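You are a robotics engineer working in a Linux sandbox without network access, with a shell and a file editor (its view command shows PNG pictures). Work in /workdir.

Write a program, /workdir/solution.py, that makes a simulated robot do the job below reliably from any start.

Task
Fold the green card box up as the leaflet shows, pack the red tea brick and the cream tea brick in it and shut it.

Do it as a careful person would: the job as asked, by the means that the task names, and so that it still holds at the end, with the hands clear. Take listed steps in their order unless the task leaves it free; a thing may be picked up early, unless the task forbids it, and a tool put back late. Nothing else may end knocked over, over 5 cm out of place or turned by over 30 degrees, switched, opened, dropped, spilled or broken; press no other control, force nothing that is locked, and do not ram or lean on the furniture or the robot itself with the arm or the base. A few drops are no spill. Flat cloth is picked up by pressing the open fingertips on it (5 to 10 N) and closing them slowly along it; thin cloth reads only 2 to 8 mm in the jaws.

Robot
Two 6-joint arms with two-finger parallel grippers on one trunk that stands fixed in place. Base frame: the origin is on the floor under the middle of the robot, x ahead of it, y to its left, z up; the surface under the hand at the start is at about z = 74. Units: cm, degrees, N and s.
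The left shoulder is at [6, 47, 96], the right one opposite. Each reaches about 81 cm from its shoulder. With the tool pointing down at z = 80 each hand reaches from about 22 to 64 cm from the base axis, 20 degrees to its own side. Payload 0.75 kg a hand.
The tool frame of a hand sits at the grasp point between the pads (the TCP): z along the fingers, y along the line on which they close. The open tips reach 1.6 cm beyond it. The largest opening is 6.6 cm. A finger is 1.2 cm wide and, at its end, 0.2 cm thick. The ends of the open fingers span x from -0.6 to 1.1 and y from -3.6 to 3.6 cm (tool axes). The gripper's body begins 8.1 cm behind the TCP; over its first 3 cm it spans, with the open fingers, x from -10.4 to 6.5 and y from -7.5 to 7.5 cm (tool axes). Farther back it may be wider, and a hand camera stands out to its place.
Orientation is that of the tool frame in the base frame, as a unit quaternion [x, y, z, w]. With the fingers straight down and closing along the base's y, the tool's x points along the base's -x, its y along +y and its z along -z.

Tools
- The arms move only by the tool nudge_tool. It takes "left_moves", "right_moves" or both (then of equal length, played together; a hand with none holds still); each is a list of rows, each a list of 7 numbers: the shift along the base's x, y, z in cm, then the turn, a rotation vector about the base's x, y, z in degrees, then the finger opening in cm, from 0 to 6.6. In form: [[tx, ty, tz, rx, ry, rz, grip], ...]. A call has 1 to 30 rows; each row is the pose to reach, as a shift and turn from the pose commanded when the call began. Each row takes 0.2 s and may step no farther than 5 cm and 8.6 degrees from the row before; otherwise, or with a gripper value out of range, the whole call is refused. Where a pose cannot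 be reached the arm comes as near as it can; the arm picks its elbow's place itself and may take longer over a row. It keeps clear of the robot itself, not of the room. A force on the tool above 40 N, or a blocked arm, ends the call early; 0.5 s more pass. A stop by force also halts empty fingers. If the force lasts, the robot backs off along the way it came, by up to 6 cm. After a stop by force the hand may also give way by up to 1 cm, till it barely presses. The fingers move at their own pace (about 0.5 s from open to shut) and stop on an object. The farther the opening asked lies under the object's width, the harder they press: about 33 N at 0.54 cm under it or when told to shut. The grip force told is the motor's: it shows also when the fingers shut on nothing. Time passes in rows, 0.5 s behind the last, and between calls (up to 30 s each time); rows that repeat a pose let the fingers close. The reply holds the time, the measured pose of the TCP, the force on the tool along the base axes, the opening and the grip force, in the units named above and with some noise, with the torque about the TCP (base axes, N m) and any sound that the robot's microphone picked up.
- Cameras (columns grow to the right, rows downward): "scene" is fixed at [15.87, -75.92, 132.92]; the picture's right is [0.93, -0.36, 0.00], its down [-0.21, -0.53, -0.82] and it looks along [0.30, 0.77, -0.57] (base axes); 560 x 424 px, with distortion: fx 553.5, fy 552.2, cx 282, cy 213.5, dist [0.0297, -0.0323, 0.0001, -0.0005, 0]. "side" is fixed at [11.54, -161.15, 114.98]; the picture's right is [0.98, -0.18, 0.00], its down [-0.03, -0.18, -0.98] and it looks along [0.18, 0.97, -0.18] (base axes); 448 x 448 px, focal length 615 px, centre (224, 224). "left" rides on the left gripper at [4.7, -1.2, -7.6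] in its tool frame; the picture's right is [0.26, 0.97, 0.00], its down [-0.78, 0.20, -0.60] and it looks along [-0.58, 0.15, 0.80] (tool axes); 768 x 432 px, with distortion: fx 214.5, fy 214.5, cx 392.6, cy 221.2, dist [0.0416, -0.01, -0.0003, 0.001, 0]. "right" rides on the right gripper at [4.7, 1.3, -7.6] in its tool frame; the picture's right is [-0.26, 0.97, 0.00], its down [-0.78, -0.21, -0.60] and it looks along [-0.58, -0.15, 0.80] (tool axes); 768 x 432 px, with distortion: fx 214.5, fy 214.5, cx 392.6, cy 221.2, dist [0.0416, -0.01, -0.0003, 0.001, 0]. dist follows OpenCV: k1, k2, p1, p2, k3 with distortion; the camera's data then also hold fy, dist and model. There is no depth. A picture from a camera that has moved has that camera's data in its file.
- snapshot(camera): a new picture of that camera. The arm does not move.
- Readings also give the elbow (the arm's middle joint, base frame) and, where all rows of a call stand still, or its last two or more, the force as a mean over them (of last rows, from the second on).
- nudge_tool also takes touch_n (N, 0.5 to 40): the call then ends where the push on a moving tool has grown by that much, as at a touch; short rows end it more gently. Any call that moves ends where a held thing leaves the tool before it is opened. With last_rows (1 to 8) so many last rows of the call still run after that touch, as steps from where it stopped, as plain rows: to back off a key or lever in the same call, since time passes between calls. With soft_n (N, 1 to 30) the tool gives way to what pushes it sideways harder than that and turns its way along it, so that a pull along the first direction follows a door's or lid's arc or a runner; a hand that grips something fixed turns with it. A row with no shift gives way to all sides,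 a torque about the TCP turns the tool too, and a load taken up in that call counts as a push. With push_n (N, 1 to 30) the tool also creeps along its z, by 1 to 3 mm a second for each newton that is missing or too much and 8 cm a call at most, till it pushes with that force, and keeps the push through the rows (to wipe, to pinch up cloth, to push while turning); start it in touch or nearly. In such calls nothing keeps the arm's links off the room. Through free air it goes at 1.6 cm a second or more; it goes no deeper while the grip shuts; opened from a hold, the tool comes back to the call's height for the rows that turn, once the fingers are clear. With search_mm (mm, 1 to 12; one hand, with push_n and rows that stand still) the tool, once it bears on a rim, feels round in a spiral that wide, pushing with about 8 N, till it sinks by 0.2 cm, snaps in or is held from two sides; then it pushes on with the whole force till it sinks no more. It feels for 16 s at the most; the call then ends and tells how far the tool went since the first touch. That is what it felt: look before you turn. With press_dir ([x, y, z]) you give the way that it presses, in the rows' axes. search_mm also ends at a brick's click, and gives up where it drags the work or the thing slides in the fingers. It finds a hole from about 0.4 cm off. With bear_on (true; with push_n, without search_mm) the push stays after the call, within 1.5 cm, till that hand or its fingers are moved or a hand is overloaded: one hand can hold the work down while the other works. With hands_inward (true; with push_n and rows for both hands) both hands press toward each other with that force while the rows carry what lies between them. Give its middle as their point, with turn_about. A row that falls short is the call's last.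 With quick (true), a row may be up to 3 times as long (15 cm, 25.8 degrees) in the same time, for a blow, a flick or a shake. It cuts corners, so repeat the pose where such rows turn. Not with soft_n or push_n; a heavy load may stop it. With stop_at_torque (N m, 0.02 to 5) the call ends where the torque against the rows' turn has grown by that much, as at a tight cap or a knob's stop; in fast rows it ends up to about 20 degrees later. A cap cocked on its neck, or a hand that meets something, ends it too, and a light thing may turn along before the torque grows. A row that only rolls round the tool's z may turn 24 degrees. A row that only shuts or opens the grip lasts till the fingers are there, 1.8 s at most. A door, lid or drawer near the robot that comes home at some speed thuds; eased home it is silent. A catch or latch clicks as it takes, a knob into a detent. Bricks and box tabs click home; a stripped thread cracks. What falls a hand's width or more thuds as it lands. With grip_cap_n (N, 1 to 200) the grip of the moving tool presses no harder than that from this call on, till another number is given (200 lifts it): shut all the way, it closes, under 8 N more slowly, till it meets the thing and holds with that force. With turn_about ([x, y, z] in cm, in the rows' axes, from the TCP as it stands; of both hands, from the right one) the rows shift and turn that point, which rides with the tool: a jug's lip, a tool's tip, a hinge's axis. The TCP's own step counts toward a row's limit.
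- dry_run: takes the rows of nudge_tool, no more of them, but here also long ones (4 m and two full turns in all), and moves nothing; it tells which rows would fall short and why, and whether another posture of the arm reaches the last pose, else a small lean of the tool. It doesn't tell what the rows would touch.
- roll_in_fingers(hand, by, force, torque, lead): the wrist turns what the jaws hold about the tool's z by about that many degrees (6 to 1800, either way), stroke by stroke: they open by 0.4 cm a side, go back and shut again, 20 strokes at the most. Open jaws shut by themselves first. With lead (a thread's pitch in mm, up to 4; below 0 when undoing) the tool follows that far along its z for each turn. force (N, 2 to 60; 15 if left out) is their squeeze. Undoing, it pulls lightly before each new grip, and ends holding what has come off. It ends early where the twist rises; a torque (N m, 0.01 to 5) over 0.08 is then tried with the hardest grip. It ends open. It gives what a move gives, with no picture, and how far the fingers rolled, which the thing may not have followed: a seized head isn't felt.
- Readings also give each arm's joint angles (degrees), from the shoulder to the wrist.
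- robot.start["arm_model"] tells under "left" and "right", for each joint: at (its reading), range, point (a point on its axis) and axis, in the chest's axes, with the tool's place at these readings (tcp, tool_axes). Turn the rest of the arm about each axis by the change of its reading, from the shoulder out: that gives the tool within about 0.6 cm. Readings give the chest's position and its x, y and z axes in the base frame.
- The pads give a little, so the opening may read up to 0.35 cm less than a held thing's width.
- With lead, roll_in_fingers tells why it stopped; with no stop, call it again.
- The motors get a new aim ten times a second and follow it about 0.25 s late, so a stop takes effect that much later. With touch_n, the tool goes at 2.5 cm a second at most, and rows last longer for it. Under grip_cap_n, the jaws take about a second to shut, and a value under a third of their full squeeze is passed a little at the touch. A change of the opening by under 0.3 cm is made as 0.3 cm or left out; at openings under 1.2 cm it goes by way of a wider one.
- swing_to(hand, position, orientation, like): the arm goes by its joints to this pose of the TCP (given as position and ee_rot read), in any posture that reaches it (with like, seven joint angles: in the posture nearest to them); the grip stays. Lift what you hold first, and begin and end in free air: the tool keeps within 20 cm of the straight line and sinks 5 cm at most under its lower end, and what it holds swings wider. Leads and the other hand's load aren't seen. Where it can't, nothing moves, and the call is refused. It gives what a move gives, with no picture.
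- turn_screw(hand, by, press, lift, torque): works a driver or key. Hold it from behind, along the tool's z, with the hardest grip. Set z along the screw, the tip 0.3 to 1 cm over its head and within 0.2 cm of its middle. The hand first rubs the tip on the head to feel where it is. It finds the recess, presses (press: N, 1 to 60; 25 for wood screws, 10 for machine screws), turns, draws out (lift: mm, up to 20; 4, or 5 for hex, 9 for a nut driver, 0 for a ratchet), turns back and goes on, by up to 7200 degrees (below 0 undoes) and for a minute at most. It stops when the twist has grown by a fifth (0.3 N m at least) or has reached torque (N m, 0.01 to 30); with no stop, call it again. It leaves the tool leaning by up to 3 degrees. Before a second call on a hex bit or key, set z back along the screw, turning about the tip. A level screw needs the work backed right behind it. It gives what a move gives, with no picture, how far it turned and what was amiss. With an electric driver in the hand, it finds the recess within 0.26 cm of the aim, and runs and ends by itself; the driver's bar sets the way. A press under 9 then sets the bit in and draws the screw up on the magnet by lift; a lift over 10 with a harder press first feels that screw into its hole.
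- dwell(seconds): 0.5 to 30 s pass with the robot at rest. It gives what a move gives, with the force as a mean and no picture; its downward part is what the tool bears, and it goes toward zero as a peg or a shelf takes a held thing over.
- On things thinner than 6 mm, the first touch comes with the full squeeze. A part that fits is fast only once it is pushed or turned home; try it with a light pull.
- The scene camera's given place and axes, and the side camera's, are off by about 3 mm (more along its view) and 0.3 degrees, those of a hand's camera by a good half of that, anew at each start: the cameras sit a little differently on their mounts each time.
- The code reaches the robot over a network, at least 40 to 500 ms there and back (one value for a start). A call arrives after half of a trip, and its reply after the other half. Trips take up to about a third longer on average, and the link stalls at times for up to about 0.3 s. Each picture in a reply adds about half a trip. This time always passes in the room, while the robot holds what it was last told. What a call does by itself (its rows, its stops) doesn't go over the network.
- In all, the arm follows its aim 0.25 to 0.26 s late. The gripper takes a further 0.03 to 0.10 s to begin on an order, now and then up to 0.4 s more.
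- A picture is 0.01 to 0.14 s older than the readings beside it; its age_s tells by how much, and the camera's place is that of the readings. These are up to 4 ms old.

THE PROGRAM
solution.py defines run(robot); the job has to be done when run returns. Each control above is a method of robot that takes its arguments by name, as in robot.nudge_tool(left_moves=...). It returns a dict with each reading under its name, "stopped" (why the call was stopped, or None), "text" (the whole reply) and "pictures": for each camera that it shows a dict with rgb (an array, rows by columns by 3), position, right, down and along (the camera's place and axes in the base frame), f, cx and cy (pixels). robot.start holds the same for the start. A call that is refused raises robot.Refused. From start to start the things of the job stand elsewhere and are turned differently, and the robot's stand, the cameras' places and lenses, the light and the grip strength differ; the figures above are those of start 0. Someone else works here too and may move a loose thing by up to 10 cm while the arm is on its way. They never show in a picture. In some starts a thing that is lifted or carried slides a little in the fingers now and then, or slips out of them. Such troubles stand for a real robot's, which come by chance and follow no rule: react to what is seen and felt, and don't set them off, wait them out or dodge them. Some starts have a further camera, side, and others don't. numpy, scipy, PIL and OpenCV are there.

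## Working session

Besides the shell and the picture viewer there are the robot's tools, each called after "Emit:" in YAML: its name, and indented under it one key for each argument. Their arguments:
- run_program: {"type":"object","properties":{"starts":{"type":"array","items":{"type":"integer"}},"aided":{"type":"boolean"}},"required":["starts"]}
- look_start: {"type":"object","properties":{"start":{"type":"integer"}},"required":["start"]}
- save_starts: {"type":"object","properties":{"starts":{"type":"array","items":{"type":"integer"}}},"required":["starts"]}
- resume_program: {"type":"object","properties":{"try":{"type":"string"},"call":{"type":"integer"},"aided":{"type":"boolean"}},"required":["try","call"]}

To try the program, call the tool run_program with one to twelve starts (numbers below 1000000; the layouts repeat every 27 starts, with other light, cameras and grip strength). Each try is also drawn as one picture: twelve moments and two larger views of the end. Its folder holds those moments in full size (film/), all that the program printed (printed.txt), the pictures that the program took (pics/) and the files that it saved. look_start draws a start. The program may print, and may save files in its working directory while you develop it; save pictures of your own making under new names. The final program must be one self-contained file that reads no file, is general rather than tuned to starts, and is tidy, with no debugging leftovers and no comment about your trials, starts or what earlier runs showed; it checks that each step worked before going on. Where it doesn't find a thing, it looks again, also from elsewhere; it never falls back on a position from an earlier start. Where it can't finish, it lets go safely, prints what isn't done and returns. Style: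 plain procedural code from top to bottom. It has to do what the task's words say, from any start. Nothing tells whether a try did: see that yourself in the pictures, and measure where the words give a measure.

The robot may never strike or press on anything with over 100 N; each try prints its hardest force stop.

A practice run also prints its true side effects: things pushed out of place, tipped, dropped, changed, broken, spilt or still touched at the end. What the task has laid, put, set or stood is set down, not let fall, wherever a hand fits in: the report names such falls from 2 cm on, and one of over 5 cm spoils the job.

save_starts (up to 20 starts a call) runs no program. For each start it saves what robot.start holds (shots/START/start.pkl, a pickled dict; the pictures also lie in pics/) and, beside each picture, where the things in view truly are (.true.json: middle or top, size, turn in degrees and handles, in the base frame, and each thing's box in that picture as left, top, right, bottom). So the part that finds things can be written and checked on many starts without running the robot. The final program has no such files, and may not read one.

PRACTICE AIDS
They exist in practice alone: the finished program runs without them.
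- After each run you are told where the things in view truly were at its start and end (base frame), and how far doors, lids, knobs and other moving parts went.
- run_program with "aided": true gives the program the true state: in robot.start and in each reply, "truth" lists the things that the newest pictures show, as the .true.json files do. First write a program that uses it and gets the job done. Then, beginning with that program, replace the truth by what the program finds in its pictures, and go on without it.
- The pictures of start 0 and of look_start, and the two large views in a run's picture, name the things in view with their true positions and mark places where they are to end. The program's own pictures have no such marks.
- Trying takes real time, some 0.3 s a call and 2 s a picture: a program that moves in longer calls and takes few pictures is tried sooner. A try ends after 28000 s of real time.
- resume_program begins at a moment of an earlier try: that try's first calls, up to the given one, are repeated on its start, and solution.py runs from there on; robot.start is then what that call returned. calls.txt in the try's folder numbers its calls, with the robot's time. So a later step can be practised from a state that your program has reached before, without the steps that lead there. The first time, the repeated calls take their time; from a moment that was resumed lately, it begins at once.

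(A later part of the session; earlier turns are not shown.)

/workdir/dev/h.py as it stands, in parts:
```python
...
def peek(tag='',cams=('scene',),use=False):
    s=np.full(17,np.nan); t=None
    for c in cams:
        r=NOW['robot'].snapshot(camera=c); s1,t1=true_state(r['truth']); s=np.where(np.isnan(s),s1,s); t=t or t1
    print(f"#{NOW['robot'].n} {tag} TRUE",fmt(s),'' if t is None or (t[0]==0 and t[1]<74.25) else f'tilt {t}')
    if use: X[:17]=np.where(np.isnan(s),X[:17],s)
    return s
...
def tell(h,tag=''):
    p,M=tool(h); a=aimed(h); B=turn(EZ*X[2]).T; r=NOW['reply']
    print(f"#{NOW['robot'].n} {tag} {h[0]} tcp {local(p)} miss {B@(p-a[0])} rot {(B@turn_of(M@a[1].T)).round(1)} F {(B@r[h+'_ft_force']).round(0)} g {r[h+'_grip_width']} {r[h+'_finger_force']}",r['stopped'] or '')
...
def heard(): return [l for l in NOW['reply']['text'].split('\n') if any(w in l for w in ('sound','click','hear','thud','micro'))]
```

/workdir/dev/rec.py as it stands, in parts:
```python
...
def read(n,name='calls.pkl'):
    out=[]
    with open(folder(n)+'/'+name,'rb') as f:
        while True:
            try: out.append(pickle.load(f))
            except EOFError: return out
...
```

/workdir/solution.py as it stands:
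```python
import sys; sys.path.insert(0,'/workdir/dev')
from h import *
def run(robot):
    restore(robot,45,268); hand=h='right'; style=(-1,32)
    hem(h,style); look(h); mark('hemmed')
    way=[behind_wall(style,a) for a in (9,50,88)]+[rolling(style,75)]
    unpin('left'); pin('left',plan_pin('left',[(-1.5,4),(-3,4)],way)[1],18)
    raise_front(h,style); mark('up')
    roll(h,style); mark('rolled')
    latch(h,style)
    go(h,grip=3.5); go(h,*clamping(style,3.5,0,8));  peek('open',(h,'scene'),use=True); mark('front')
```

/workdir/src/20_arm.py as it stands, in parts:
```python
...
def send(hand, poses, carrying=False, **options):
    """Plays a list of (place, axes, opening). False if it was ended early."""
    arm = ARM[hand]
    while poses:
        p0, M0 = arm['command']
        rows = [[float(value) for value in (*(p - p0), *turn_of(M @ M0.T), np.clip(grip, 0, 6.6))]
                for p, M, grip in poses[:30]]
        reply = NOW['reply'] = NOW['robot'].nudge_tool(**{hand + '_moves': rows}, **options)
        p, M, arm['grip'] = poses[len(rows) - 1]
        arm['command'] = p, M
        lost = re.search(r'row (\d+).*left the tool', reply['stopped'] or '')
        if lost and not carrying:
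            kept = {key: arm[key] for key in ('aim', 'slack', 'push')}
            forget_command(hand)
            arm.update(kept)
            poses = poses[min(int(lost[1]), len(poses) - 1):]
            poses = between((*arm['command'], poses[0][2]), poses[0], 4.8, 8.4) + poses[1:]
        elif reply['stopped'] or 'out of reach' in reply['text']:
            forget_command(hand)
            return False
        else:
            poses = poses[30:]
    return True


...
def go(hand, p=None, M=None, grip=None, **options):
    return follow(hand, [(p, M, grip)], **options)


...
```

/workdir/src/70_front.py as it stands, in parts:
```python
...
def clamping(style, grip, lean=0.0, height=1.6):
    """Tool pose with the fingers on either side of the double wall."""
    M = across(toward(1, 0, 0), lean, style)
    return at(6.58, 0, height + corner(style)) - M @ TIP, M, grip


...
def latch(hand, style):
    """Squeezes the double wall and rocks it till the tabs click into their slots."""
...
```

```bash
cd /workdir && cat src/62_ears.py src/65_carry.py src/70_front.py dev/h.py
```

```text
# ---------------------------------------------------------------- holding the card down, folding the ears

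PIN_SPOTS = {'right': [(13.5, 0), (14, -5.5), (14, 5.5), (9, -4), (2, -1)],
             'left': [(-2, 0), (-9, 0), (-14, 0), (-14, 5), (-20, 0)]}


def plan_pin(hand, spots, other_way):
    """The best way for a hand to press its shut fingers on one of some spots while the other works: room and pose."""
    best, card = (-np.inf, None), raised_card()
    for k, (u, v) in enumerate(spots):
        for tilt in range(0, 43, 6):
            for roll in (0, 155, -155, 90, -90):
                M = leaning(own_way(hand, at(u, v, 0)), tilt, roll)
                p = at(u, v, CARD + 0.5 * np.sin(tilt * RAD) * abs(np.cos(roll * RAD))) - M @ TIP
                most = min(1.5, margin(hand, [(p, M), (p - M[:, 2] * 6, M)]) / 2 - 1) - 0.1 * k - 0.005 * tilt
                if most > best[0]:
                    spare = min(most, room(hand, [(p, M)], other_way),
                                3 * gap_to_body((p, M), card, np.vstack([BODY, SHUT_FINGERS])) - 1)
                    best = (spare, (p, M, 0.0)) if spare > best[0] else best
    return best


def pin(hand, pose, force):
    p, M, grip = pose
    rise(hand, TABLE + 10)
    swing(hand, p - M[:, 2] * 3 + EZ * 6, M, grip)
    ARM[hand]['spot'] = TIP
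    follow(hand, [(p - M[:, 2] * 3 + EZ * 2, M, grip), (p + EZ * 0.5, M, grip)], pace=2.0, rest=0)
    go(hand, p, push=-EZ * force)


def unpin(hand):
    go(hand, push=(0, 0, 0), rest=0)
    shift(hand, EZ * 6 - aimed(hand)[1][:, 2] * 4, pace=2.0)


def pinching(name, spot, along, flip, grip, angles, back=0.0):
    """Tool pose with the fingers on either face of a panel; spot and along are given on the flat blank."""
    place, own = on_panel(name, spot, angles)
    M = axes(own @ [*along, 0], flip * own[:, 2])
    return place - M @ (TIP + EZ * back), M, grip


def on_ear(name, style, angle, grip, back=0.0):
    (u, v), (flip, lean) = PANELS[name][1], style
    along = ray(lean)[::-1] * np.sign([u, -v])
    return pinching(name, (u + 3.0 * np.sign(u), 10.0 * np.sign(v)), along, flip, grip, {name: angle}, back)


def plan_ear(name):
    """Which hand folds an ear, how, and where the other one holds the card down; first comes the room it has."""
    plans = []
    for hand in HANDS:
        for style in [(flip, lean) for lean in (0, 8, -8, 16, -16) for flip in (1, -1)]:
            way = [on_ear(name, style, angle, 0) for angle in range(0, 151, 30)] + [on_ear(name, style, 0, 0, 5)]
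            plans.append((min(room(hand, way), 2) - 0.02 * abs(style[1]), hand, style, way))
    plans = sorted(plans, key=lambda plan: -plan[0])[:3]
    for k, (spare, hand, style, way) in enumerate(plans):
        pin_spare, pose = plan_pin(other(hand), PIN_SPOTS[other(hand)], way) if spare > 0 else (spare, None)
        plans[k] = min(spare, pin_spare), hand, style, pose
    return max(plans, key=lambda plan: plan[0])


def fold_ear(hand, name, style, goal):
    """Pinches an ear from above and rolls it round its crease."""
    rest = X[ANGLE[name]]
    rise(hand, TABLE + 9)
    swing(hand, *on_ear(name, style, rest, 2.4, 5))
    go(hand, *on_ear(name, style, rest, 2.4, 2.2))
    settle(hand, 0.2)
    go(hand, *on_ear(name, style, rest, 2.4))
    go(hand, grip=0)
    caught=opening(hand)
    follow(hand, [on_ear(name, style, angle, 0) for angle in np.linspace(rest, goal, 20)[1:]], spin=8, rest=4)
    note(hand, f'ear {name} got {caught}->{opening(hand)} want {goal}', name); tell(hand)
    back = 0.59 * goal - 3
    follow(hand, [on_ear(name, style, angle, 0) for angle in np.linspace(goal, back, 9)[1:]], spin=8, rest=0)
    go(hand, grip=2.4)
    go(hand, *on_ear(name, style, back, 2.4, 5), pace=2.0)
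# ---------------------------------------------------------------- moving the box

def with_box_at(pose, function, *arguments):
    """What a function would give if the box stood at another pose."""
    own = X[:3].copy()
    X[:3] = pose
    result = function(*arguments)
    X[:3] = own
    return result


def slide(hand, name, goal):
    """Takes the box by a raised side and slides it to another pose."""
    angle, start = X[ANGLE[name]], X[:3].copy()
    count = int(max(np.linalg.norm(goal[:2] - start[:2]) / 1.5, abs(goal[2] - start[2]) / 5)) + 2
    poses = np.linspace(start, goal, count)
    style = best_style(hand, lambda style: [with_box_at(pose, astride, name, style, angle, 1.8, 0) for pose in poses])[1]
    rise(hand, TABLE + 8)
    swing(hand, *astride(name, style, angle, 7, 3))
    settle(hand, 0.3)
    go(hand, *astride(name, style, angle, 1.8, 3))
    go(hand, grip=0)
    follow(hand, [with_box_at(pose, astride, name, style, angle, 1.8, 0) for pose in poses[1:]])
    X[:3] = goal
    go(hand, grip=3)
    go(hand, *astride(name, style, angle, 7, 3), pace=2.0)
# ---------------------------------------------------------------- the double front wall

WALL = ('front', 'top', 'inner')
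# the three angles to go through while creasing the top of the wall, each with its push along u and h
HEM = (((55, 8, 7), (-3, -7)), ((55, 14, 12), (-9, -12)), ((52, 30, 11), (-10, -11)), ((42, 54, 11), (-8, -8)),
       ((22, 36, 4), (0, -5)), ((0, 38, 14), (9, -11)), ((0, 38, 42), (9, -11)), ((0, 42, 30), (-9, -8)),
       ((0, 88, 32), (-9, -8)), ((8, 47, 21), (0, 0)))


def on_edge(style, angle, back=0.0):
    """Tool pose with the outer fingertip against the front panel's edge, the panel raised as a whole to an angle."""
    M = across(toward(1, 0, 0), -15, style)
    cos, sin = ray(angle) * (8.83 + back)
    return at(6.92 + cos, 0, sin + corner(style)) - M @ tip_of(style[0], 5), M, 5.0


def on_inner_wall(style, angles, grip, back=0.0):
    """Tool pose with the fingers on either face of the inner wall."""
    place = on_panel('inner', (13.7 + corner(style), 0), dict(zip(WALL, angles)))[0]
    M = across(toward(1, 0, 0), max(sum(angles), 36) - 90, style)
    return place - M @ TIP - across(toward(1, 0, 0), sum(angles) - 90, (1, 0))[:, 2] * back, M, grip


def behind_wall(style, angle, back=0.0):
    """Tool pose with the open jaws round the front panel, the outer finger behind the front wall."""
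    M = across(toward(1, 0, 0), -30, style)
    cos, sin = ray(max(angle, 55))
    apex = on_panel('front', (11.4, 0), dict(front=angle))[0]
    tip = apex + toward(sin, 0, -cos) * CARD / 2 - toward(cos, 0, sin) * 1.5 + toward(back, 0, 0)
    tip += toward(cos, 0, sin) / sin * max(TABLE + 0.25 - tip[2], 0)
    return tip + EZ * corner(style) - M @ tip_of(style[0], 6.6), M, 6.6


def compass(style, u, h):
    """Tool pose with the outer finger behind the upright front wall and the inner fingertip at a place."""
    span, drop = 7.06 - u, max(h - 3.5, 0)
    grip, M = np.hypot(span, drop), across(toward(1, 0, 0), -np.arctan2(drop, span) / RAD, style)
    return at(u, 0, h + corner(style)) - M @ tip_of(-style[0], grip), M, grip


def rolling(style, curl):
    """The same with the inner fingertip on the inner wall, which is curled over by an angle."""
    inner = np.interp(curl, (65, 90, 140, 160, 180), (21, 38, 45, 80, 105))
    radius = np.interp(curl, (110, 160), (1.8, 3.0))
    u, h = np.array([6.92, 4.24]) + ray(90 + curl - inner) * 0.68 + ray(90 + curl) * radius + ray(curl) * CARD / 2
    return compass(style, u, h)


def clamping(style, grip, lean=0.0, height=1.6):
    """Tool pose with the fingers on either side of the double wall."""
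    M = across(toward(1, 0, 0), lean, style)
    return at(6.58, 0, height + corner(style)) - M @ TIP, M, grip


def lift_front(hand, style):
    """Presses a fingertip against the edge of the front panel and carries it up and over."""
    rest = max(X[ANGLE['front']] - 8, 0)
    p, M, grip = on_edge(style, rest, 0.9)
    rise(hand, TABLE + 9)
    swing(hand, p + EZ * 6, M, grip)
    go(hand, p + EZ * 0.8)
    settle(hand)
    ARM[hand]['spot'] = tip_of(style[0], grip)
    if rest < 3:
        go(hand, p, push=-EZ * 3)
        go(hand, *on_edge(style, 0), push=toward(-9, 0, -1.5))
        go(hand, *on_edge(style, 3), push=toward(-8, 0, 2), rest=0)
        go(hand, *on_edge(style, 18), push=toward(-8, 0, 1), pace=0.6, rest=0)
        tell(hand,'18'); peek('',(hand,))
    follow(hand, [on_edge(style, angle, np.interp(angle, (25, 62), (0, -1.2))) for angle in np.linspace(25, 62, 8)],
           push=toward(-3, 0, 0), pace=1.0)
    tell(hand,'62'); peek('',(hand,))
    go(hand, *on_edge(style, 35, 2), push=(0, 0, 0))


def hem(hand, style):
    """Pinches the inner wall and works both creases of the wall's top; the way it pushes picks the one that gives."""
    angles = np.array([X[ANGLE[name]] for name in WALL])
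    go(hand, *on_inner_wall(style, angles, 2.0, 3.5))
    settle(hand, 0.2)
    go(hand, *on_inner_wall(style, angles, 2.0))
    go(hand, grip=0)
    ARM[hand]['spot'] = TIP + EZ * 2
    for goal, (u, h) in HEM:
        follow(hand, [on_inner_wall(style, step, 0) for step in np.linspace(angles, goal, 6)[1:]],
               push=toward(u, 0, h), spin=6)
        angles = goal
        peek(str(goal),(hand,))
    go(hand, grip=2.4)
    go(hand, *on_inner_wall(style, angles, 2.4, 4))


def raise_front(hand, style):
    """Pushes the front wall upright from behind and brings the other finger over the inner wall."""
    rest = X[ANGLE['front']]
    p, M, grip = behind_wall(style, rest, 1.0)
    follow(hand, [(p - M[:, 2] * 8, M, grip), (p + EZ * 0.3, M, grip)])
    settle(hand, 0.2)
    ARM[hand]['spot'] = tip_of(style[0], grip)
    go(hand, *behind_wall(style, rest), push=toward(-3, 0, 0))
    for start, goal in ((rest, 30), (30, 60), (60, 87)):
        cos, sin = ray(goal)
        follow(hand, [behind_wall(style, angle) for angle in np.linspace(start, goal, 4)[1:]],
               push=toward(-5 * sin - 2 * cos, 0, 3 * cos), pace=0.8, rest=0)
    tell(hand,'87'); peek('',(hand,))
    ARM[hand]['spot'] = TIP
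    follow(hand, [compass(style, 2.0, 8.0), compass(style, 3.0, 8.6)], pace=0.8, push=toward(-3, 0, 0))


def roll(hand, style):
    """Curls the inner wall over the ears with one fingertip."""
    follow(hand, [compass(style, 5.0, 6.3)], pace=0.4)
    curl = 65
    for goal, (u, h) in ((95, (-1, -9)), (115, (0, -11)), (135, (0, -7)), (150, (0, -5)), (172, (0, -4))):
        follow(hand, [rolling(style, step) for step in np.linspace(curl, goal, 4)[1:]], push=toward(u, 0, h), pace=0.4)
        curl = goal
        tell(hand,f'{goal}'); print('   ',local(fingertip(hand,-style[0])),heard(),end=' '); peek('',(hand,))
        if goal == 95:
            unpin(other(hand))
            shift(other(hand), toward(-8, 0, 3))


def latch(hand, style):
    """Squeezes the double wall and rocks it till the tabs click into their slots."""
    for attempt in range(4):
        go(hand, *clamping(style, 1.7), push=-EZ * 3)
        go(hand, grip=0, rest=3)
        for lean in (-8, 12):
            clicked = 'click' in NOW['reply']['text']
            go(hand, *clamping(style, 0, lean), push=-EZ * 15, rest=3)
            tell(hand,f'rock {lean}'); print(heard(),end=''); peek('',(hand,))
        go(hand, *clamping(style, 0), push=(0, 0, 0))
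        if clicked or peek('',(hand,))[ANGLE['top']]>77:
            return
"""dev harness: loads src/*.py into one namespace"""
import sys,glob,pickle,time; sys.path.insert(0,'/workdir/dev')
for _f in sorted(glob.glob('/workdir/src/*.py')): exec(compile(open(_f).read(),_f,'exec'))
from rec import Rec,read,unpack,pack
import lib
np.set_printoptions(precision=2,suppress=True,linewidth=200)
TN={'front':'front wall','top':'wall top','inner':'inner wall','back':'back wall','lid':'lid','flap':'lid flap'}
for m,w in (('+','right'),('-','left')): TN.update({'side'+m:w+' side','front ear'+m:w+' front ear','back ear'+m:w+' back ear','wing'+m:w+' lid wing'})
SHORT={n:n.replace('front ear','fe').replace('back ear','be').replace('side','s').replace('wing','w') for n in NAMES}
def true_state(truth,x=None):
    """box state from truth (nan where not listed)"""
    th=lib.tstate(truth); s=np.full(17,np.nan)
    for n,t in TN.items():
        if t in th: s[ANGLE[n]]=th[t]['now']
    P=[(PANELS[n][1],th[TN[n]]['pivot']) for n in ('front','back','side+','side-') if TN[n] in th]
    if '' in th: P.append(((0,0),th['']['centre']))
    if len(P)>=2:
        a=np.array([complex(*p[0]) for p in P]); b=np.array([complex(*p[1][:2]) for p in P])
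        r=((b-b.mean())*(a-a.mean()).conj()).sum(); r/=abs(r); c=b.mean()-r*a.mean(); s[:3]=c.real,c.imag,np.degrees(np.angle(r))
    return s,(th['']['tilt'],th['']['centre'][2]) if '' in th else None
def fmt(s): return f"({s[0]:.2f},{s[1]:.2f},{s[2]:.1f}) "+' '.join(f"{SHORT[n]}={s[ANGLE[n]]:.0f}" for n in NAMES[1:] if abs(s[ANGLE[n]])>=1.5)
def peek(tag='',cams=('scene',),use=False):
    s=np.full(17,np.nan); t=None
    for c in cams:
        r=NOW['robot'].snapshot(camera=c); s1,t1=true_state(r['truth']); s=np.where(np.isnan(s),s1,s); t=t or t1
    print(f"#{NOW['robot'].n} {tag} TRUE",fmt(s),'' if t is None or (t[0]==0 and t[1]<74.25) else f'tilt {t}')
    if use: X[:17]=np.where(np.isnan(s),X[:17],s)
    return s
def local(p): return turn(EZ*X[2]).T@(p-at(0,0,0))
def tell(h,tag=''):
    p,M=tool(h); a=aimed(h); B=turn(EZ*X[2]).T; r=NOW['reply']
    print(f"#{NOW['robot'].n} {tag} {h[0]} tcp {local(p)} miss {B@(p-a[0])} rot {(B@turn_of(M@a[1].T)).round(1)} F {(B@r[h+'_ft_force']).round(0)} g {r[h+'_grip_width']} {r[h+'_finger_force']}",r['stopped'] or '')
def draw(view,state,sc=1):
    im=cv2.resize(np.ascontiguousarray(view['rgb'][:,:,::-1]),None,fx=sc,fy=sc,interpolation=cv2.INTER_CUBIC); m=cv2.resize(view['hidden'],None,fx=sc,fy=sc)
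    im[(m>0)&(cv2.erode(m,np.ones((3,3),'u1'))==0)]=(255,128,0)
    for p in (edges_in_view(view,state)[1]+0.5)*sc-0.5: cv2.circle(im,(int(p[0]*16),int(p[1]*16)),16,(0,0,255),-1,cv2.LINE_AA,4)
    return im
import copy
def snap_state(): return copy.deepcopy((X,COV,ARM,{k:(pack(v) if k=='reply' else v) for k,v in NOW.items() if k not in ('robot','view','views')}))
def set_state(st):
    X[:],COV[:]=st[:2]
    for h in HANDS: ARM[h].clear(); ARM[h].update({'unsure':np.eye(6)*0.2,**copy.deepcopy(st[2][h])})
    NOW.update(copy.deepcopy(st[3]))
def mark(name):
    n=NOW['robot'].n; print(f'== mark {name} call {n}')
    with open('marks.pkl','ab') as f: pickle.dump((name,n,snap_state()),f)
def restore(robot,run,name):
    _,n,st=[m for m in read(run,'marks.pkl') if m[0]==name][-1]
    set_state(st); NOW['robot']=Rec(robot,n)
_send=send
def send(*a,**k):
    r=_send(*a,**k)
    if not r: print(f"#{NOW['robot'].n} !! ended early:",NOW['reply']['stopped'],[v for k,v in NOW['reply'].items() if 'out of reach' in k])
    with open('marks.pkl','ab') as f: pickle.dump((NOW['robot'].n,NOW['robot'].n,snap_state()),f)
    return r
def ang(name,cam='left'):
    r=NOW['robot'].snapshot(camera=cam); s=true_state(r['truth'])[0]; X[:17]=np.where(np.isnan(s),X[:17],s); return s[ANGLE[name]]
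def look(hand):
    peek('look',(hand,),use=True)
def note(hand,text,name=None):
    if name:
        r=NOW['robot'].snapshot(camera=hand); t=true_state(r['truth'])[0]; text+=" is "+"/".join(f"{t[ANGLE[n]]:.0f}" for n in (('front','top','inner') if name=='inner' else (name,)))
    print(f"#{NOW['robot'].n}",text)
def calibrate():
    s=true_state(NOW['robot'].start['truth'])[0]
    X[:17]=np.nan_to_num(s); COV[:17,:17]=np.diag(np.r_[.03,.03,.1,[.05]*14]**2)
    for h,o in (('right','left'),('left','right')):
        park(o)
        for u,d,skew,roll,tilt in ((0,20,0,0,0),(4,19,-25,80,20),(-4,19,25,-80,20)):
            update(look_at(h,at(u,0,0),d,skew,roll,tilt))

def heard(): return [l for l in NOW['reply']['text'].split('\n') if any(w in l for w in ('sound','click','hear','thud','micro'))]
```

```bash
cd /workdir && python - <<'E'
import re
p='src/20_arm.py'; s=open(p).read()
s=s.replace("""        p, M, arm['grip'] = poses[len(rows) - 1]
""","""        NOW['clicks'] = NOW.get('clicks', 0) + ''.join(re.findall('heard:.*', reply['text'])).count('click')
        p, M, arm['grip'] = poses[len(rows) - 1]
""")
open(p,'w').write(s)
p='src/70_front.py'; s=open(p).read()
i=s.index('def latch')
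s=s[:i]+'''def latch(hand, style):
    """Squeezes the double wall and rocks it till the tabs click into their slots."""
    for attempt in range(4):
        go(hand, *clamping(style, 1.7), push=-EZ * 3)
        go(hand, grip=0, rest=3)
        for lean in (-8, 12):
            go(hand, *clamping(style, 0, lean), push=-EZ * 15, rest=3)
            tell(hand,f'rock {lean}'); print(heard(),end=''); peek('',(hand,))
        go(hand, *clamping(style, 0), push=(0, 0, 0))
        if NOW['clicks']:
            return
'''
open(p,'w').write(s)
E
sed -i 's/restore(robot,45,268)/restore(robot,45,270)/' solution.py; grep -n "^27[0-2] \|^26[6-9] " runs/045_start20/calls.txt | cut -c1-150; cat dev/rec.py dev/show.py
```

```text
266:266 482.9 s nudge_tool
267:267 484.9 s nudge_tool
268:268 487.8 s nudge_tool
269:269 489.5 s nudge_tool
270:270 490.7 s nudge_tool
271:271 493.3 s nudge_tool
272:272 494.9 s nudge_tool
import pickle,glob,os,json,sys,io,cv2,numpy as np,time
def pack(r):
    r=dict(r)
    if r.get('pictures'): r['pictures']={k:dict(v,rgb=cv2.imencode('.png',v['rgb'],[cv2.IMWRITE_PNG_COMPRESSION,1])[1]) for k,v in r['pictures'].items()}
    return r
def unpack(r):
    r=dict(r)
    if r.get('pictures'): r['pictures']={k:dict(v,rgb=cv2.imdecode(v['rgb'],1)) for k,v in r['pictures'].items()}
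    return r
def folder(n):
    n=str(n).split('_'); return sorted(glob.glob(f'/workdir/runs/{int(n[0]):03d}_start'+(n[1] if n[1:] else '*')))[0]
def read(n,name='calls.pkl'):
    out=[]
    with open(folder(n)+'/'+name,'rb') as f:
        while True:
            try: out.append(pickle.load(f))
            except EOFError: return out
class Rec:
    """records every reply; numbering goes on from n"""
    def __init__(s,robot,n=0):
        s.rb=robot; s.Refused=robot.Refused; s.n=n; s.f=open('calls.pkl','wb'); s.start=robot.start
        for k in range(n): s.keep(('old',{},{}))
        s.keep(('start',{},pack(s.start)))
    def keep(s,x): pickle.dump(x,s.f); s.f.flush()
    def __getattr__(s,name):
        def call(**kw):
            r=getattr(s.rb,name)(**kw); s.n+=1; s.keep((name,kw,pack(r))); return r
        return call
import sys; sys.path.insert(0,'/workdir/dev')
from rec import *
# show.py RUN cams idx... [-s scale] [-c cols] [-r x0,y0,x1,y1] [-f firstcall]
a=sys.argv[1:]
def opt(k,d):
    if k in a:
        i=a.index(k); v=a[i+1]; del a[i:i+2]; return v
    return d
sc=float(opt('-s',1)); cols=int(opt('-c',2)); crop=opt('-r',None); out=opt('-o','/workdir/v.png'); first=int(opt('-f',0)); last=int(opt('-l',99999))
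L=[(n,x) for n,x in enumerate(read(a[0])) if x[0]=='snapshot' and x[1]['camera'] in a[1].split(',') and first<=n<=last]
if a[2:]: L=[(n,x) for n,x in L if str(n) in a[2:]]
ims=[]
for n,x in L:
    cam=x[1]['camera']; im=unpack(x[2])['pictures'][cam]['rgb'][:,:,::-1]
    if cam in('left','right'): im=im[::-1,::-1]
    if crop: x0,y0,x1,y1=map(int,crop.split(',')); im=im[y0:y1,x0:x1]
    im=cv2.resize(im,None,fx=sc,fy=sc,interpolation=cv2.INTER_CUBIC if sc>1 else cv2.INTER_AREA)
    cv2.putText(im,f'#{n}',(4,16),0,0.55,(0,255,255),2); ims.append(im)
H=max(i.shape[0] for i in ims); Wd=max(i.shape[1] for i in ims)
ims=[cv2.copyMakeBorder(i,0,H-i.shape[0],0,Wd-i.shape[1],0) for i in ims]
while len(ims)%cols: ims.append(ims[0]*0)
cv2.imwrite(out,np.vstack([np.hstack(ims[i:i+cols]) for i in range(0,len(ims),cols)]))
print([n for n,x in L])
```

Emit:
resume_program:
  try: "runs/045_start20"
  call: 270
  aided: true

```text
start 20: the program ran to its end; ended at 612 s after 85 calls; force stops 0; side effects: brick box front is still touched; brick box inner is still touched; picture: runs/051_start20/film.png
truly, at the start (base frame, cm): green card box middle [40.9, 8.6, 74.1], turned 14.0 degrees; tea brick middle [40.4, -22.4, 74.8], turned -54.0 degrees; green card box inside top [40.9, 8.8, 74.3], turned 14.0 degrees; tea brick middle [54.5, -25.3, 74.8], turned -113.0 degrees; green card box inner wall middle [44.2, -4.7, 74.1], turned to 0.0 degrees (shut 90.0, open 0.0); green card box left side middle [31.5, 6.4, 74.1], turned to 0.0 degrees (shut 90.0, open 0.0); green card box left front ear middle [33.7, -2.5, 74.1], turned to -0.0 degrees (shut 90.0, open 0.0); green card box wall top middle [43.6, -2.4, 74.1], turned to -0.0 degrees (shut 90.0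, open 0.0); green card box left back ear middle [29.4, 15.0, 74.1], turned to 0.0 degrees (shut 90.0, open 0.0); green card box front wall middle [43.1, -0.1, 74.1], turned to -0.0 degrees (shut 90.0, open 0.0); green card box back wall middle [38.8, 17.4, 74.1], turned to -0.0 degrees (shut 90.0, open 0.0); green card box left lid wing middle [28.3, 23.8, 74.1], turned to 0.0 degrees (shut 90.0, open 0.0); green card box right front ear middle [52.5, 2.1, 74.1], turned to -0.0 degrees (shut 90.0, open 0.0); green card box lid middle [36.8, 25.6, 74.1], turned to 0.0 degrees (shut 90.0, open 0.0); green card box right side middle [50.4, 10.9, 74.1], turned to 0.0 degrees (shut 90.0, open 0.0); green card box right back ear middle [48.3, 19.6, 74.1], turned to 0.0 degrees (shut 90.0, open 0.0)
truly, at the end (base frame, cm): green card box middle [42.6, 10.2, 79.5], turned 36.0 degrees; tea brick middle [40.4, -22.4, 74.8], turned -54.0 degrees; green card box inside top [42.5, 10.4, 79.7], turned 36.0 degrees; tea brick middle [54.5, -25.3, 74.8], turned -113.0 degrees; green card box inner wall middle [45.5, 6.1, 84.3], turned to 100.3 degrees (shut 90.0, open 0.0); green card box wall top middle [46.6, 4.6, 85.1], turned to 24.4 degrees (shut 90.0, open 0.0); green card box front wall middle [46.6, 4.6, 82.7], turned to 78.8 degrees (shut 90.0, open 0.0); green card box left front ear middle [42.0, 2.1, 82.7], turned to 88.2 degrees (shut 90.0, open 0.0); green card box right front ear middle [50.5, 8.2, 82.8], turned to 88.2 degrees (shut 90.0, open 0.0); green card box left side middle [36.1, 6.0, 81.6], turned to 86.8 degrees (shut 90.0, open 0.0); green card box right side middle [48.7, 15.0, 81.6], turned to 86.8 degrees (shut 90.0, open 0.0); green card box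 right back ear middle [42.8, 19.4, 80.6], turned to 77.3 degrees (shut 90.0, open 0.0); green card box back wall middle [37.5, 17.4, 78.1], turned to -0.7 degrees (shut 90.0, open 0.0); green card box lid middle [32.6, 24.2, 76.7], turned to 0.0 degrees (shut 90.0, open 0.0); green card box right lid wing middle [39.6, 29.5, 76.7], turned to 0.1 degrees (shut 90.0, open 0.0); green card box left back ear middle [33.9, 13.0, 80.6], turned to 78.1 degrees (shut 90.0, open 0.0)
truly, parts that move: green card box inner wall turns from 90 (shut) to 0 (open) degrees: 0 at the start, 0 to 123.8 on the way, 100.3 at the end; green card box left side turns from 90 (shut) to 0 (open) degrees: 0 at the start, 0 to 87.5 on the way, 86.8 at the end; green card box left front ear turns from 90 (shut) to 0 (open) degrees: -0 at the start, -0 to 103.1 on the way, 88.2 at the end; green card box wall top turns from 90 (shut) to 0 (open) degrees: -0 at the start, -0 to 60.3 on the way, 24.4 at the end; green card box left back ear turns from 90 (shut) to 0 (open) degrees: 0 at the start, 0 to 78.5 on the way, 78.1 at the end; green card box front wall turns from 90 (shut) to 0 (open) degrees: -0 at the start, -0.1 to 93 on the way, 78.8 at the end; green card box back wall turns from 90 (shut) to 0 (open) degrees: -0 at the start, -0.7 to -0 on the way, -0.7 at the end; green card box left lid wing turns from 90 (shut) to 0 (open) degrees: 0 at the start, 0 to 0.1 on the way, 0.1 at the end
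.] g 2.61 0.0 
    [4.18 0.56 4.36] [] #319  TRUE (42.12,11.72,-56.5) front=92 top=28 inner=73 s+=80 fe+=101 be+=78 s-=80 fe-=102 be-=78 
#320 150 r tcp [5.32 0.07 5.9 ] miss [-0.59  0.7   2.02] rot [ 2.1  0.4 -0.6] F [ 2. -6. 17.] g 2.3 0.1 
    [4.16 0.77 4.27] [] #321  TRUE (42.28,11.90,-56.6) front=92 top=29 inner=76 s+=81 fe+=100 be+=78 s-=81 fe-=101 be-=78 
#322 172 r tcp [5.75 0.28 5.75] miss [-0.63  0.91  2.38] rot [ 2.7  0.4 -0.1] F [-1.  1. 14.] g 1.13 27.6 
    [5.18 0.98 4.12] [] #323  TRUE (42.30,12.10,-55.7) front=91 top=27 inner=103 s+=82 fe+=92 be+=78 s-=82 fe-=92 be-=78 
== mark rolled call 323
#326 rock -8 r tcp [6.24 0.31 5.83] miss [-0.57  0.94  2.32] rot [ 2.4  0.6 -0.2] F [-1.  0. 24.] g 0.82 32.8 
[]#327  TRUE (42.30,12.10,-55.7) front=89 top=25 inner=114 s+=84 fe+=90 be+=78 s-=84 fe-=90 be-=78 
#328 rock 12 r tcp [5.71 0.28 5.85] miss [-0.52  0.91  2.36] rot [ 3.   1.1 -0.4] F [ 2. -7. 24.] g 0.78 32.7 
[]#329  TRUE (42.30,12.10,-55.7) front=89 top=31 inner=116 s+=85 fe+=89 be+=78 s-=85 fe-=89 be-=78 
#333 rock -8 r tcp [ 7.01 -0.29  3.82] miss [0.2  0.34 0.31] rot [ 0.7 -0.1 -0.7] F [-2.  6. 14.] g 0.82 28.9 
[]#334  TRUE (42.32,11.52,-55.7) front=91 top=57 inner=122 s+=87 fe+=90 be+=78 s-=87 fe-=90 be-=78 tilt (8, 75.1)
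#335 rock 12 r tcp [ 6.29 -0.27  3.71] miss [0.06 0.35 0.22] rot [ 1.1  1.2 -1.9] F [ 0.  2. 14.] g 1.01 33.1 
[]#336  TRUE (42.28,11.60,-55.8) front=91 top=60 inner=119 s+=87 fe+=90 be+=78 s-=87 fe-=90 be-=78 
#340 rock -8 r tcp [ 7.03 -0.62  3.34] miss [ 0.22  0.01 -0.17] rot [-0.3 -0.9 -0.4] F [ 1.  1. 14.] g 0.78 32.6 
[]#341  TRUE (42.06,11.18,-54.7) front=91 top=59 inner=121 s+=87 fe+=90 be+=77 s-=87 fe-=90 be-=78 tilt (7, 75.0)
#342 rock 12 r tcp [ 6.46 -0.59  3.23] miss [ 0.23  0.03 -0.25] rot [ 0.4  0.9 -1.9] F [ 2. -3. 14.] g 1.05 32.7 
[]#343  TRUE (42.02,11.22,-54.8) front=91 top=60 inner=119 s+=88 fe+=90 be+=77 s-=88 fe-=90 be-=78 
#347 rock -8 r tcp [ 7.09 -0.85  3.02] miss [ 0.28 -0.23 -0.49] rot [-0.4 -0.8 -0.5] F [-1.  3. 12.] g 0.82 31.0 
[]#348  TRUE (41.86,10.96,-54.6) front=91 top=59 inner=120 s+=87 fe+=90 be+=77 s-=87 fe-=90 be-=78 tilt (7, 75.0)
#349 rock 12 r tcp [ 6.48 -0.75  2.93] miss [ 0.25 -0.13 -0.56] rot [-0.1  1.  -2.2] F [ 4. -6. 14.] g 1.05 32.9 
[]#350  TRUE (41.86,11.10,-54.2) front=91 top=60 inner=119 s+=88 fe+=90 be+=77 s-=88 fe-=90 be-=78 
#355 open TRUE (42.66,10.24,-54.6) front=79 top=24 inner=100 s+=87 fe+=88 be+=77 s-=87 fe-=88 be-=78 tilt (9, 79.3)
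== mark front call 355
```

```bash
cd /workdir && cut -c1-170 runs/051_start20/printed.txt | head -32; python dev/show.py 51 right -s 0.5 -c 4 -l 324
```

```text
#275 (55, 8, 7) TRUE (42.02,11.02,-54.8) front=41 top=14 inner=14 s+=72 fe+=72 be+=78 s-=79 fe-=79 be-=78 
#277 (55, 14, 12) TRUE (42.02,11.02,-54.8) front=51 top=16 inner=14 s+=72 fe+=73 be+=78 s-=79 fe-=79 be-=78 
#279 (52, 30, 11) TRUE (42.02,11.02,-54.8) front=60 top=21 inner=13 s+=72 fe+=77 be+=78 s-=78 fe-=81 be-=78 
#281 (42, 54, 11) TRUE (42.02,11.02,-54.8) front=57 top=38 inner=13 s+=72 fe+=76 be+=78 s-=78 fe-=80 be-=78 
#283 (22, 36, 4) TRUE (42.02,11.00,-54.7) front=17 top=33 inner=12 s+=72 fe+=72 be+=78 s-=78 fe-=79 be-=78 
#285 (0, 38, 14) TRUE (41.96,10.94,-55.1) top=28 inner=20 s+=72 fe+=72 be+=78 s-=78 fe-=79 be-=78 
#287 (0, 38, 42) TRUE (41.96,10.94,-55.1) top=26 inner=47 s+=72 fe+=72 be+=78 s-=78 fe-=79 be-=78 
#289 (0, 42, 30) TRUE (41.96,10.94,-55.1) top=30 inner=45 s+=72 fe+=72 be+=78 s-=78 fe-=79 be-=78 
#291 (0, 88, 32) TRUE (41.96,10.96,-55.1) top=39 inner=82 s+=72 fe+=72 be+=78 s-=82 fe-=81 be-=78 
#293 (8, 47, 21) TRUE (41.96,10.96,-55.1) front=7 top=21 inner=48 s+=72 fe+=72 be+=78 s-=82 fe-=79 be-=78 
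#296 look TRUE (41.96,10.98,-54.9) front=10 top=19 inner=43 s+=72 fe+=72 be+=78 s-=82 fe-=79 be-=78 
== mark hemmed call 296
#307 87 r tcp [ 5.2  -0.71  5.85] miss [ 0.02 -0.08 -0.61] rot [-0.9 -0.2  0.2] F [ 7. -8. -2.] g 6.59 0.5 
#308  TRUE (41.90,11.00,-55.7) front=86 top=18 inner=42 s+=72 fe+=89 be+=78 s-=78 fe-=88 be-=78 
== mark up call 309
#311 95 r tcp [ 6.34 -0.81  5.89] miss [-0.13 -0.18  0.05] rot [-0.6  0.  -0. ] F [  6. -14.  15.] g 2.69 1.0 
    [ 4.44 -0.19  4.9 ] [] #312  TRUE (41.70,11.10,-56.7) front=93 top=19 inner=68 s+=76 fe+=100 be+=78 s-=78 fe-=103 be-=78 
#316 115 r tcp [ 5.78 -0.47  6.01] miss [-0.14  0.16  0.47] rot [ 0.4  0.2 -0.8] F [ 4. -9. 16.] g 2.65 0.0 
    [4.31 0.19 4.49] [] #317  TRUE (41.90,11.40,-56.7) front=92 top=27 inner=70 s+=79 fe+=102 be+=78 s-=79 fe-=102 be-=78 
#318 135 r tcp [ 5.48 -0.11  6.  ] miss [-0.27  0.51  1.44] rot [ 1.3  0.2 -0.5] F [  4. -10.  18.] g 2.61 0.0 
    [4.18 0.56 4.36] [] #319  TRUE (42.12,11.72,-56.5) front=92 top=28 inner=73 s+=80 fe+=101 be+=78 s-=80 fe-=102 be-=78 
#320 150 r tcp [5.32 0.07 5.9 ] miss [-0.59  0.7   2.02] rot [ 2.1  0.4 -0.6] F [ 2. -6. 17.] g 2.3 0.1 
    [4.16 0.77 4.27] [] #321  TRUE (42.28,11.90,-56.6) front=92 top=29 inner=76 s+=81 fe+=100 be+=78 s-=81 fe-=101 be-=78 
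#322 172 r tcp [5.75 0.28 5.75] miss [-0.63  0.91  2.38] rot [ 2.7  0.4 -0.1] F [-1.  1. 14.] g 1.13 27.6 
    [5.18 0.98 4.12] [] #323  TRUE (42.30,12.10,-55.7) front=91 top=27 inner=103 s+=82 fe+=92 be+=78 s-=82 fe-=92 be-=78 
== mark rolled call 323
#326 rock -8 r tcp [6.24 0.31 5.83] miss [-0.57  0.94  2.32] rot [ 2.4  0.6 -0.2] F [-1.  0. 24.] g 0.82 32.8 
[]#327  TRUE (42.30,12.10,-55.7) front=89 top=25 inner=114 s+=84 fe+=90 be+=78 s-=84 fe-=90 be-=78 
#328 rock 12 r tcp [5.71 0.28 5.85] miss [-0.52  0.91  2.36] rot [ 3.   1.1 -0.4] F [ 2. -7. 24.] g 0.78 32.7 
[]#329  TRUE (42.30,12.10,-55.7) front=89 top=31 inner=116 s+=85 fe+=89 be+=78 s-=85 fe-=89 be-=78 
#333 rock -8 r tcp [ 7.01 -0.29  3.82] miss [0.2  0.34 0.31] rot [ 0.7 -0.1 -0.7] F [-2.  6. 14.] g 0.82 28.9 
[]#334  TRUE (42.32,11.52,-55.7) front=91 top=57 inner=122 s+=87 fe+=90 be+=78 s-=87 fe-=90 be-=78 tilt (8, 75.1)
[275, 277, 279, 281, 283, 285, 287, 289, 291, 293, 296, 308, 312, 317, 319, 321, 323]
```

```bash
cd /workdir && cut -c1-170 runs/049_start20/printed.txt | head -60; ls runs/049_start20; cut -c1-170 runs/050_start20/printed.txt | head -30
```

```text
#283 (3, 52, 5) r tcp [13.45 -1.1   4.04] miss [ 0.09 -0.48 -0.27] rot [-0.4  0.1  0.1] F [-2. -5. 11.] g 0.2 32.9 
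#284  TRUE (41.88,10.91,-55.3) top=50 inner=9 s+=72 fe+=72 be+=78 fe-=79 be-=78 
#285 (0, 56, 14) r tcp [13.01 -1.    4.2 ] miss [ 0.26 -0.37 -0.19] rot [-0.8  0.5 -0.2] F [-8. -5.  9.] g 0.23 32.7 
#286  TRUE (41.93,10.93,-55.1) top=52 inner=14 s+=72 fe+=72 be+=78 fe-=79 be-=78 
#287 (0, 58, 36) r tcp [11.51 -0.81  4.61] miss [ 0.4  -0.18 -0.02] rot [-0.7  0.7 -1. ] F [-7. -5. 12.] g 0.23 33.1 
#288  TRUE (42.02,10.90,-54.7) top=71 inner=18 s+=72 fe+=72 be+=78 s-=78 fe-=79 be-=78 
#289 (0, 58, 58) r tcp [10.   -0.74  4.27] miss [ 0.34 -0.11  0.03] rot [-0.3  0.7 -0.6] F [-6. -6. 11.] g 0.2 32.9 
#290  TRUE (42.08,10.92,-54.5) top=73 inner=40 s+=72 fe+=72 be+=78 s-=78 fe-=79 be-=78 
#294 look TRUE (42.09,10.89,-54.5) front=10 top=44 inner=18 s+=72 fe+=72 be+=78 fe-=79 be-=78 
== mark hemmed call 294
#304 87 r tcp [ 5.44 -0.64  6.37] miss [ 0.25 -0.02 -0.08] rot [ 0.1 -0.1  0. ] F [ 6. -5.  0.] g 6.59 1.0 
#305  TRUE (42.02,10.92,-54.8) front=82 top=42 inner=18 s+=72 fe+=91 be+=78 s-=77 fe-=87 be-=78 
#306 over r tcp [ 6.12 -0.81  7.27] miss [-0.21 -0.18 -0.08] rot [ 0.7 -0.5  0.4] F [3. 1. 2.] g 6.59 0.7 
#307  TRUE (41.96,10.96,-55.1) front=91 top=38 inner=17 s+=73 fe+=102 be+=78 s-=77 fe-=98 be-=78 
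== mark up call 307
#308 over r tcp [ 6.87 -0.76  6.35] miss [-0.08 -0.13  0.01] rot [ 0.3 -0.   0.1] F [ 5. -6.  4.] g 3.98 0.1 
#309  TRUE (41.90,11.00,-55.7) front=89 top=37 inner=17 s+=74 fe+=97 be+=78 s-=77 fe-=94 be-=78 
#310 95 r tcp [ 5.94 -0.77  6.09] miss [-0.12 -0.15  0.22] rot [-0.2  0.3  0. ] F [ 3. -6.  9.] g 3.43 1.3 
    [ 3.77 -0.15  5.09] [] #311  TRUE (41.90,11.00,-55.7) front=92 top=43 inner=37 s+=78 fe+=106 be+=78 s-=79 fe-=100 be-=78 
== mark free call 314
#315 115 r tcp [ 5.39 -0.76  5.73] miss [-0.04 -0.14  0.29] rot [-0.3  0.3 -0.1] F [ 4. -8. 13.] g 3.35 0.1 
    [ 3.7  -0.15  4.08] [] #316  TRUE (41.90,11.08,-55.5) front=91 top=59 inner=41 s+=85 fe+=106 be+=78 s-=84 fe-=99 be-=78 
#317 135 r tcp [ 5.67 -1.13  3.56] miss [ 0.14 -0.5  -0.74] rot [-1.1  0.1 -0.1] F [-2.  2.  6.] g 3.16 0.7 
    [ 4.09 -0.53  1.89] [] #318  TRUE (41.82,10.86,-56.0) front=90 top=97 inner=42 s+=90 fe+=93 be+=78 s-=90 fe-=93 be-=78 
#319 150 r tcp [ 5.95 -1.24  2.53] miss [ 0.18 -0.61 -0.94] rot [-1.4 -0.4  0.2] F [ 2. -1.  7.] g 2.57 2.0 
    [ 4.67 -0.66  0.85] [] #320  TRUE (41.80,10.70,-55.7) front=90 top=98 inner=55 s+=90 fe+=90 be+=78 s-=90 fe-=90 be-=78 
#322 162 r tcp [ 6.42 -1.23  1.85] miss [ 0.38 -0.61 -1.08] rot [-1.5 -0.  -0.4] F [-1. -0.  4.] g 2.03 0.6 
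    [ 5.41 -0.65  0.17] [] #323  TRUE (41.92,10.62,-55.1) front=88 top=78 inner=86 s+=88 fe+=89 be+=78 s-=88 fe-=89 be-=78 
#324 175 r tcp [ 6.52 -1.15  1.86] miss [ 0.09 -0.52 -0.85] rot [-1.3 -0.2 -0.3] F [-1.  3.  2.] g 1.4 10.9 
    [ 5.83 -0.56  0.18] [] #325  TRUE (41.88,10.74,-54.6) front=89 top=72 inner=101 s+=88 fe+=90 be+=78 s-=88 fe-=90 be-=78 
== mark rolled call 325
#326 squeeze r tcp [ 6.56 -1.03  1.92] miss [ 0.13 -0.4  -0.79] rot [-1.  -0.4 -0.2] F [ 1. -0.  0.] g 0.86 15.1 
[]
#327  TRUE (41.82,10.96,-54.3) front=90 top=72 inner=109 s+=88 fe+=90 be+=77 s-=88 fe-=90 be-=78 
#330 open TRUE (42.44,10.10,-54.0) front=84 top=64 inner=72 s+=88 fe+=89 be+=77 s-=88 fe-=89 be-=78 
== mark front call 330
calls.pkl
calls.txt
film
film.png
marks.pkl
pics
printed.txt
solution.py
#327  TRUE (41.82,10.96,-54.3) front=90 top=72 inner=109 s+=88 fe+=90 be+=77 s-=88 fe-=90 be-=78 
-1.5434581684145137
#331  TRUE (41.86,10.94,-54.5) front=90 top=72 inner=108 s+=88 fe+=90 be+=77 s-=88 fe-=90 be-=78 
#332  r tcp [ 6.75 -0.8   3.04] miss [ 0.17 -0.18 -0.39] rot [-0.6 -0.  -0.5] F [-2.  6. -3.] g 1.56 0.0 
#334  TRUE (41.90,10.94,-54.5) front=90 top=70 inner=108 s+=88 fe+=90 be+=77 s-=88 fe-=90 be-=78 
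#335  r tcp [ 6.75 -0.84  3.07] miss [ 0.17 -0.22 -0.36] rot [-0.6 -0.  -0.5] F [-3.  8. -0.] g 0.82 33.1 
[]
#337  TRUE (41.86,10.98,-54.4) front=90 top=72 inner=108 s+=88 fe+=90 be+=76 s-=88 fe-=90 be-=78 
#338  r tcp [ 6.81 -0.86  3.05] miss [ 0.23 -0.23 -0.38] rot [-0.4 -0.1 -0.4] F [ 1. -1. 15.] g 0.82 33.0 
[]
#340  TRUE (41.84,11.00,-54.5) front=90 top=72 inner=108 s+=88 fe+=90 be+=76 s-=88 fe-=90 be-=78 
#341  r tcp [ 6.92 -0.87  3.01] miss [ 0.11 -0.24 -0.4 ] rot [-0.3 -1.5  1.1] F [-2.  7. 10.] g 0.94 33.5 
[]
#343  TRUE (41.84,11.00,-54.5) front=90 top=72 inner=108 s+=88 fe+=90 be+=75 s-=88 fe-=90 be-=78 
#344  r tcp [ 6.64 -0.74  2.86] miss [ 0.4  -0.11 -0.53] rot [-0.4  2.7 -3.2] F [ 5. -8. 16.] g 1.01 33.2 
['heard: click, click']
#346  TRUE (41.90,11.04,-54.5) front=91 top=80 inner=100 s+=88 fe+=90 be+=75 s-=89 fe-=90 be-=78 
#350 open TRUE (41.90,11.06,-54.5) front=89 top=79 inner=100 s+=88 fe+=90 be+=74 s-=89 fe-=90 be-=78 
== mark front call 350
```

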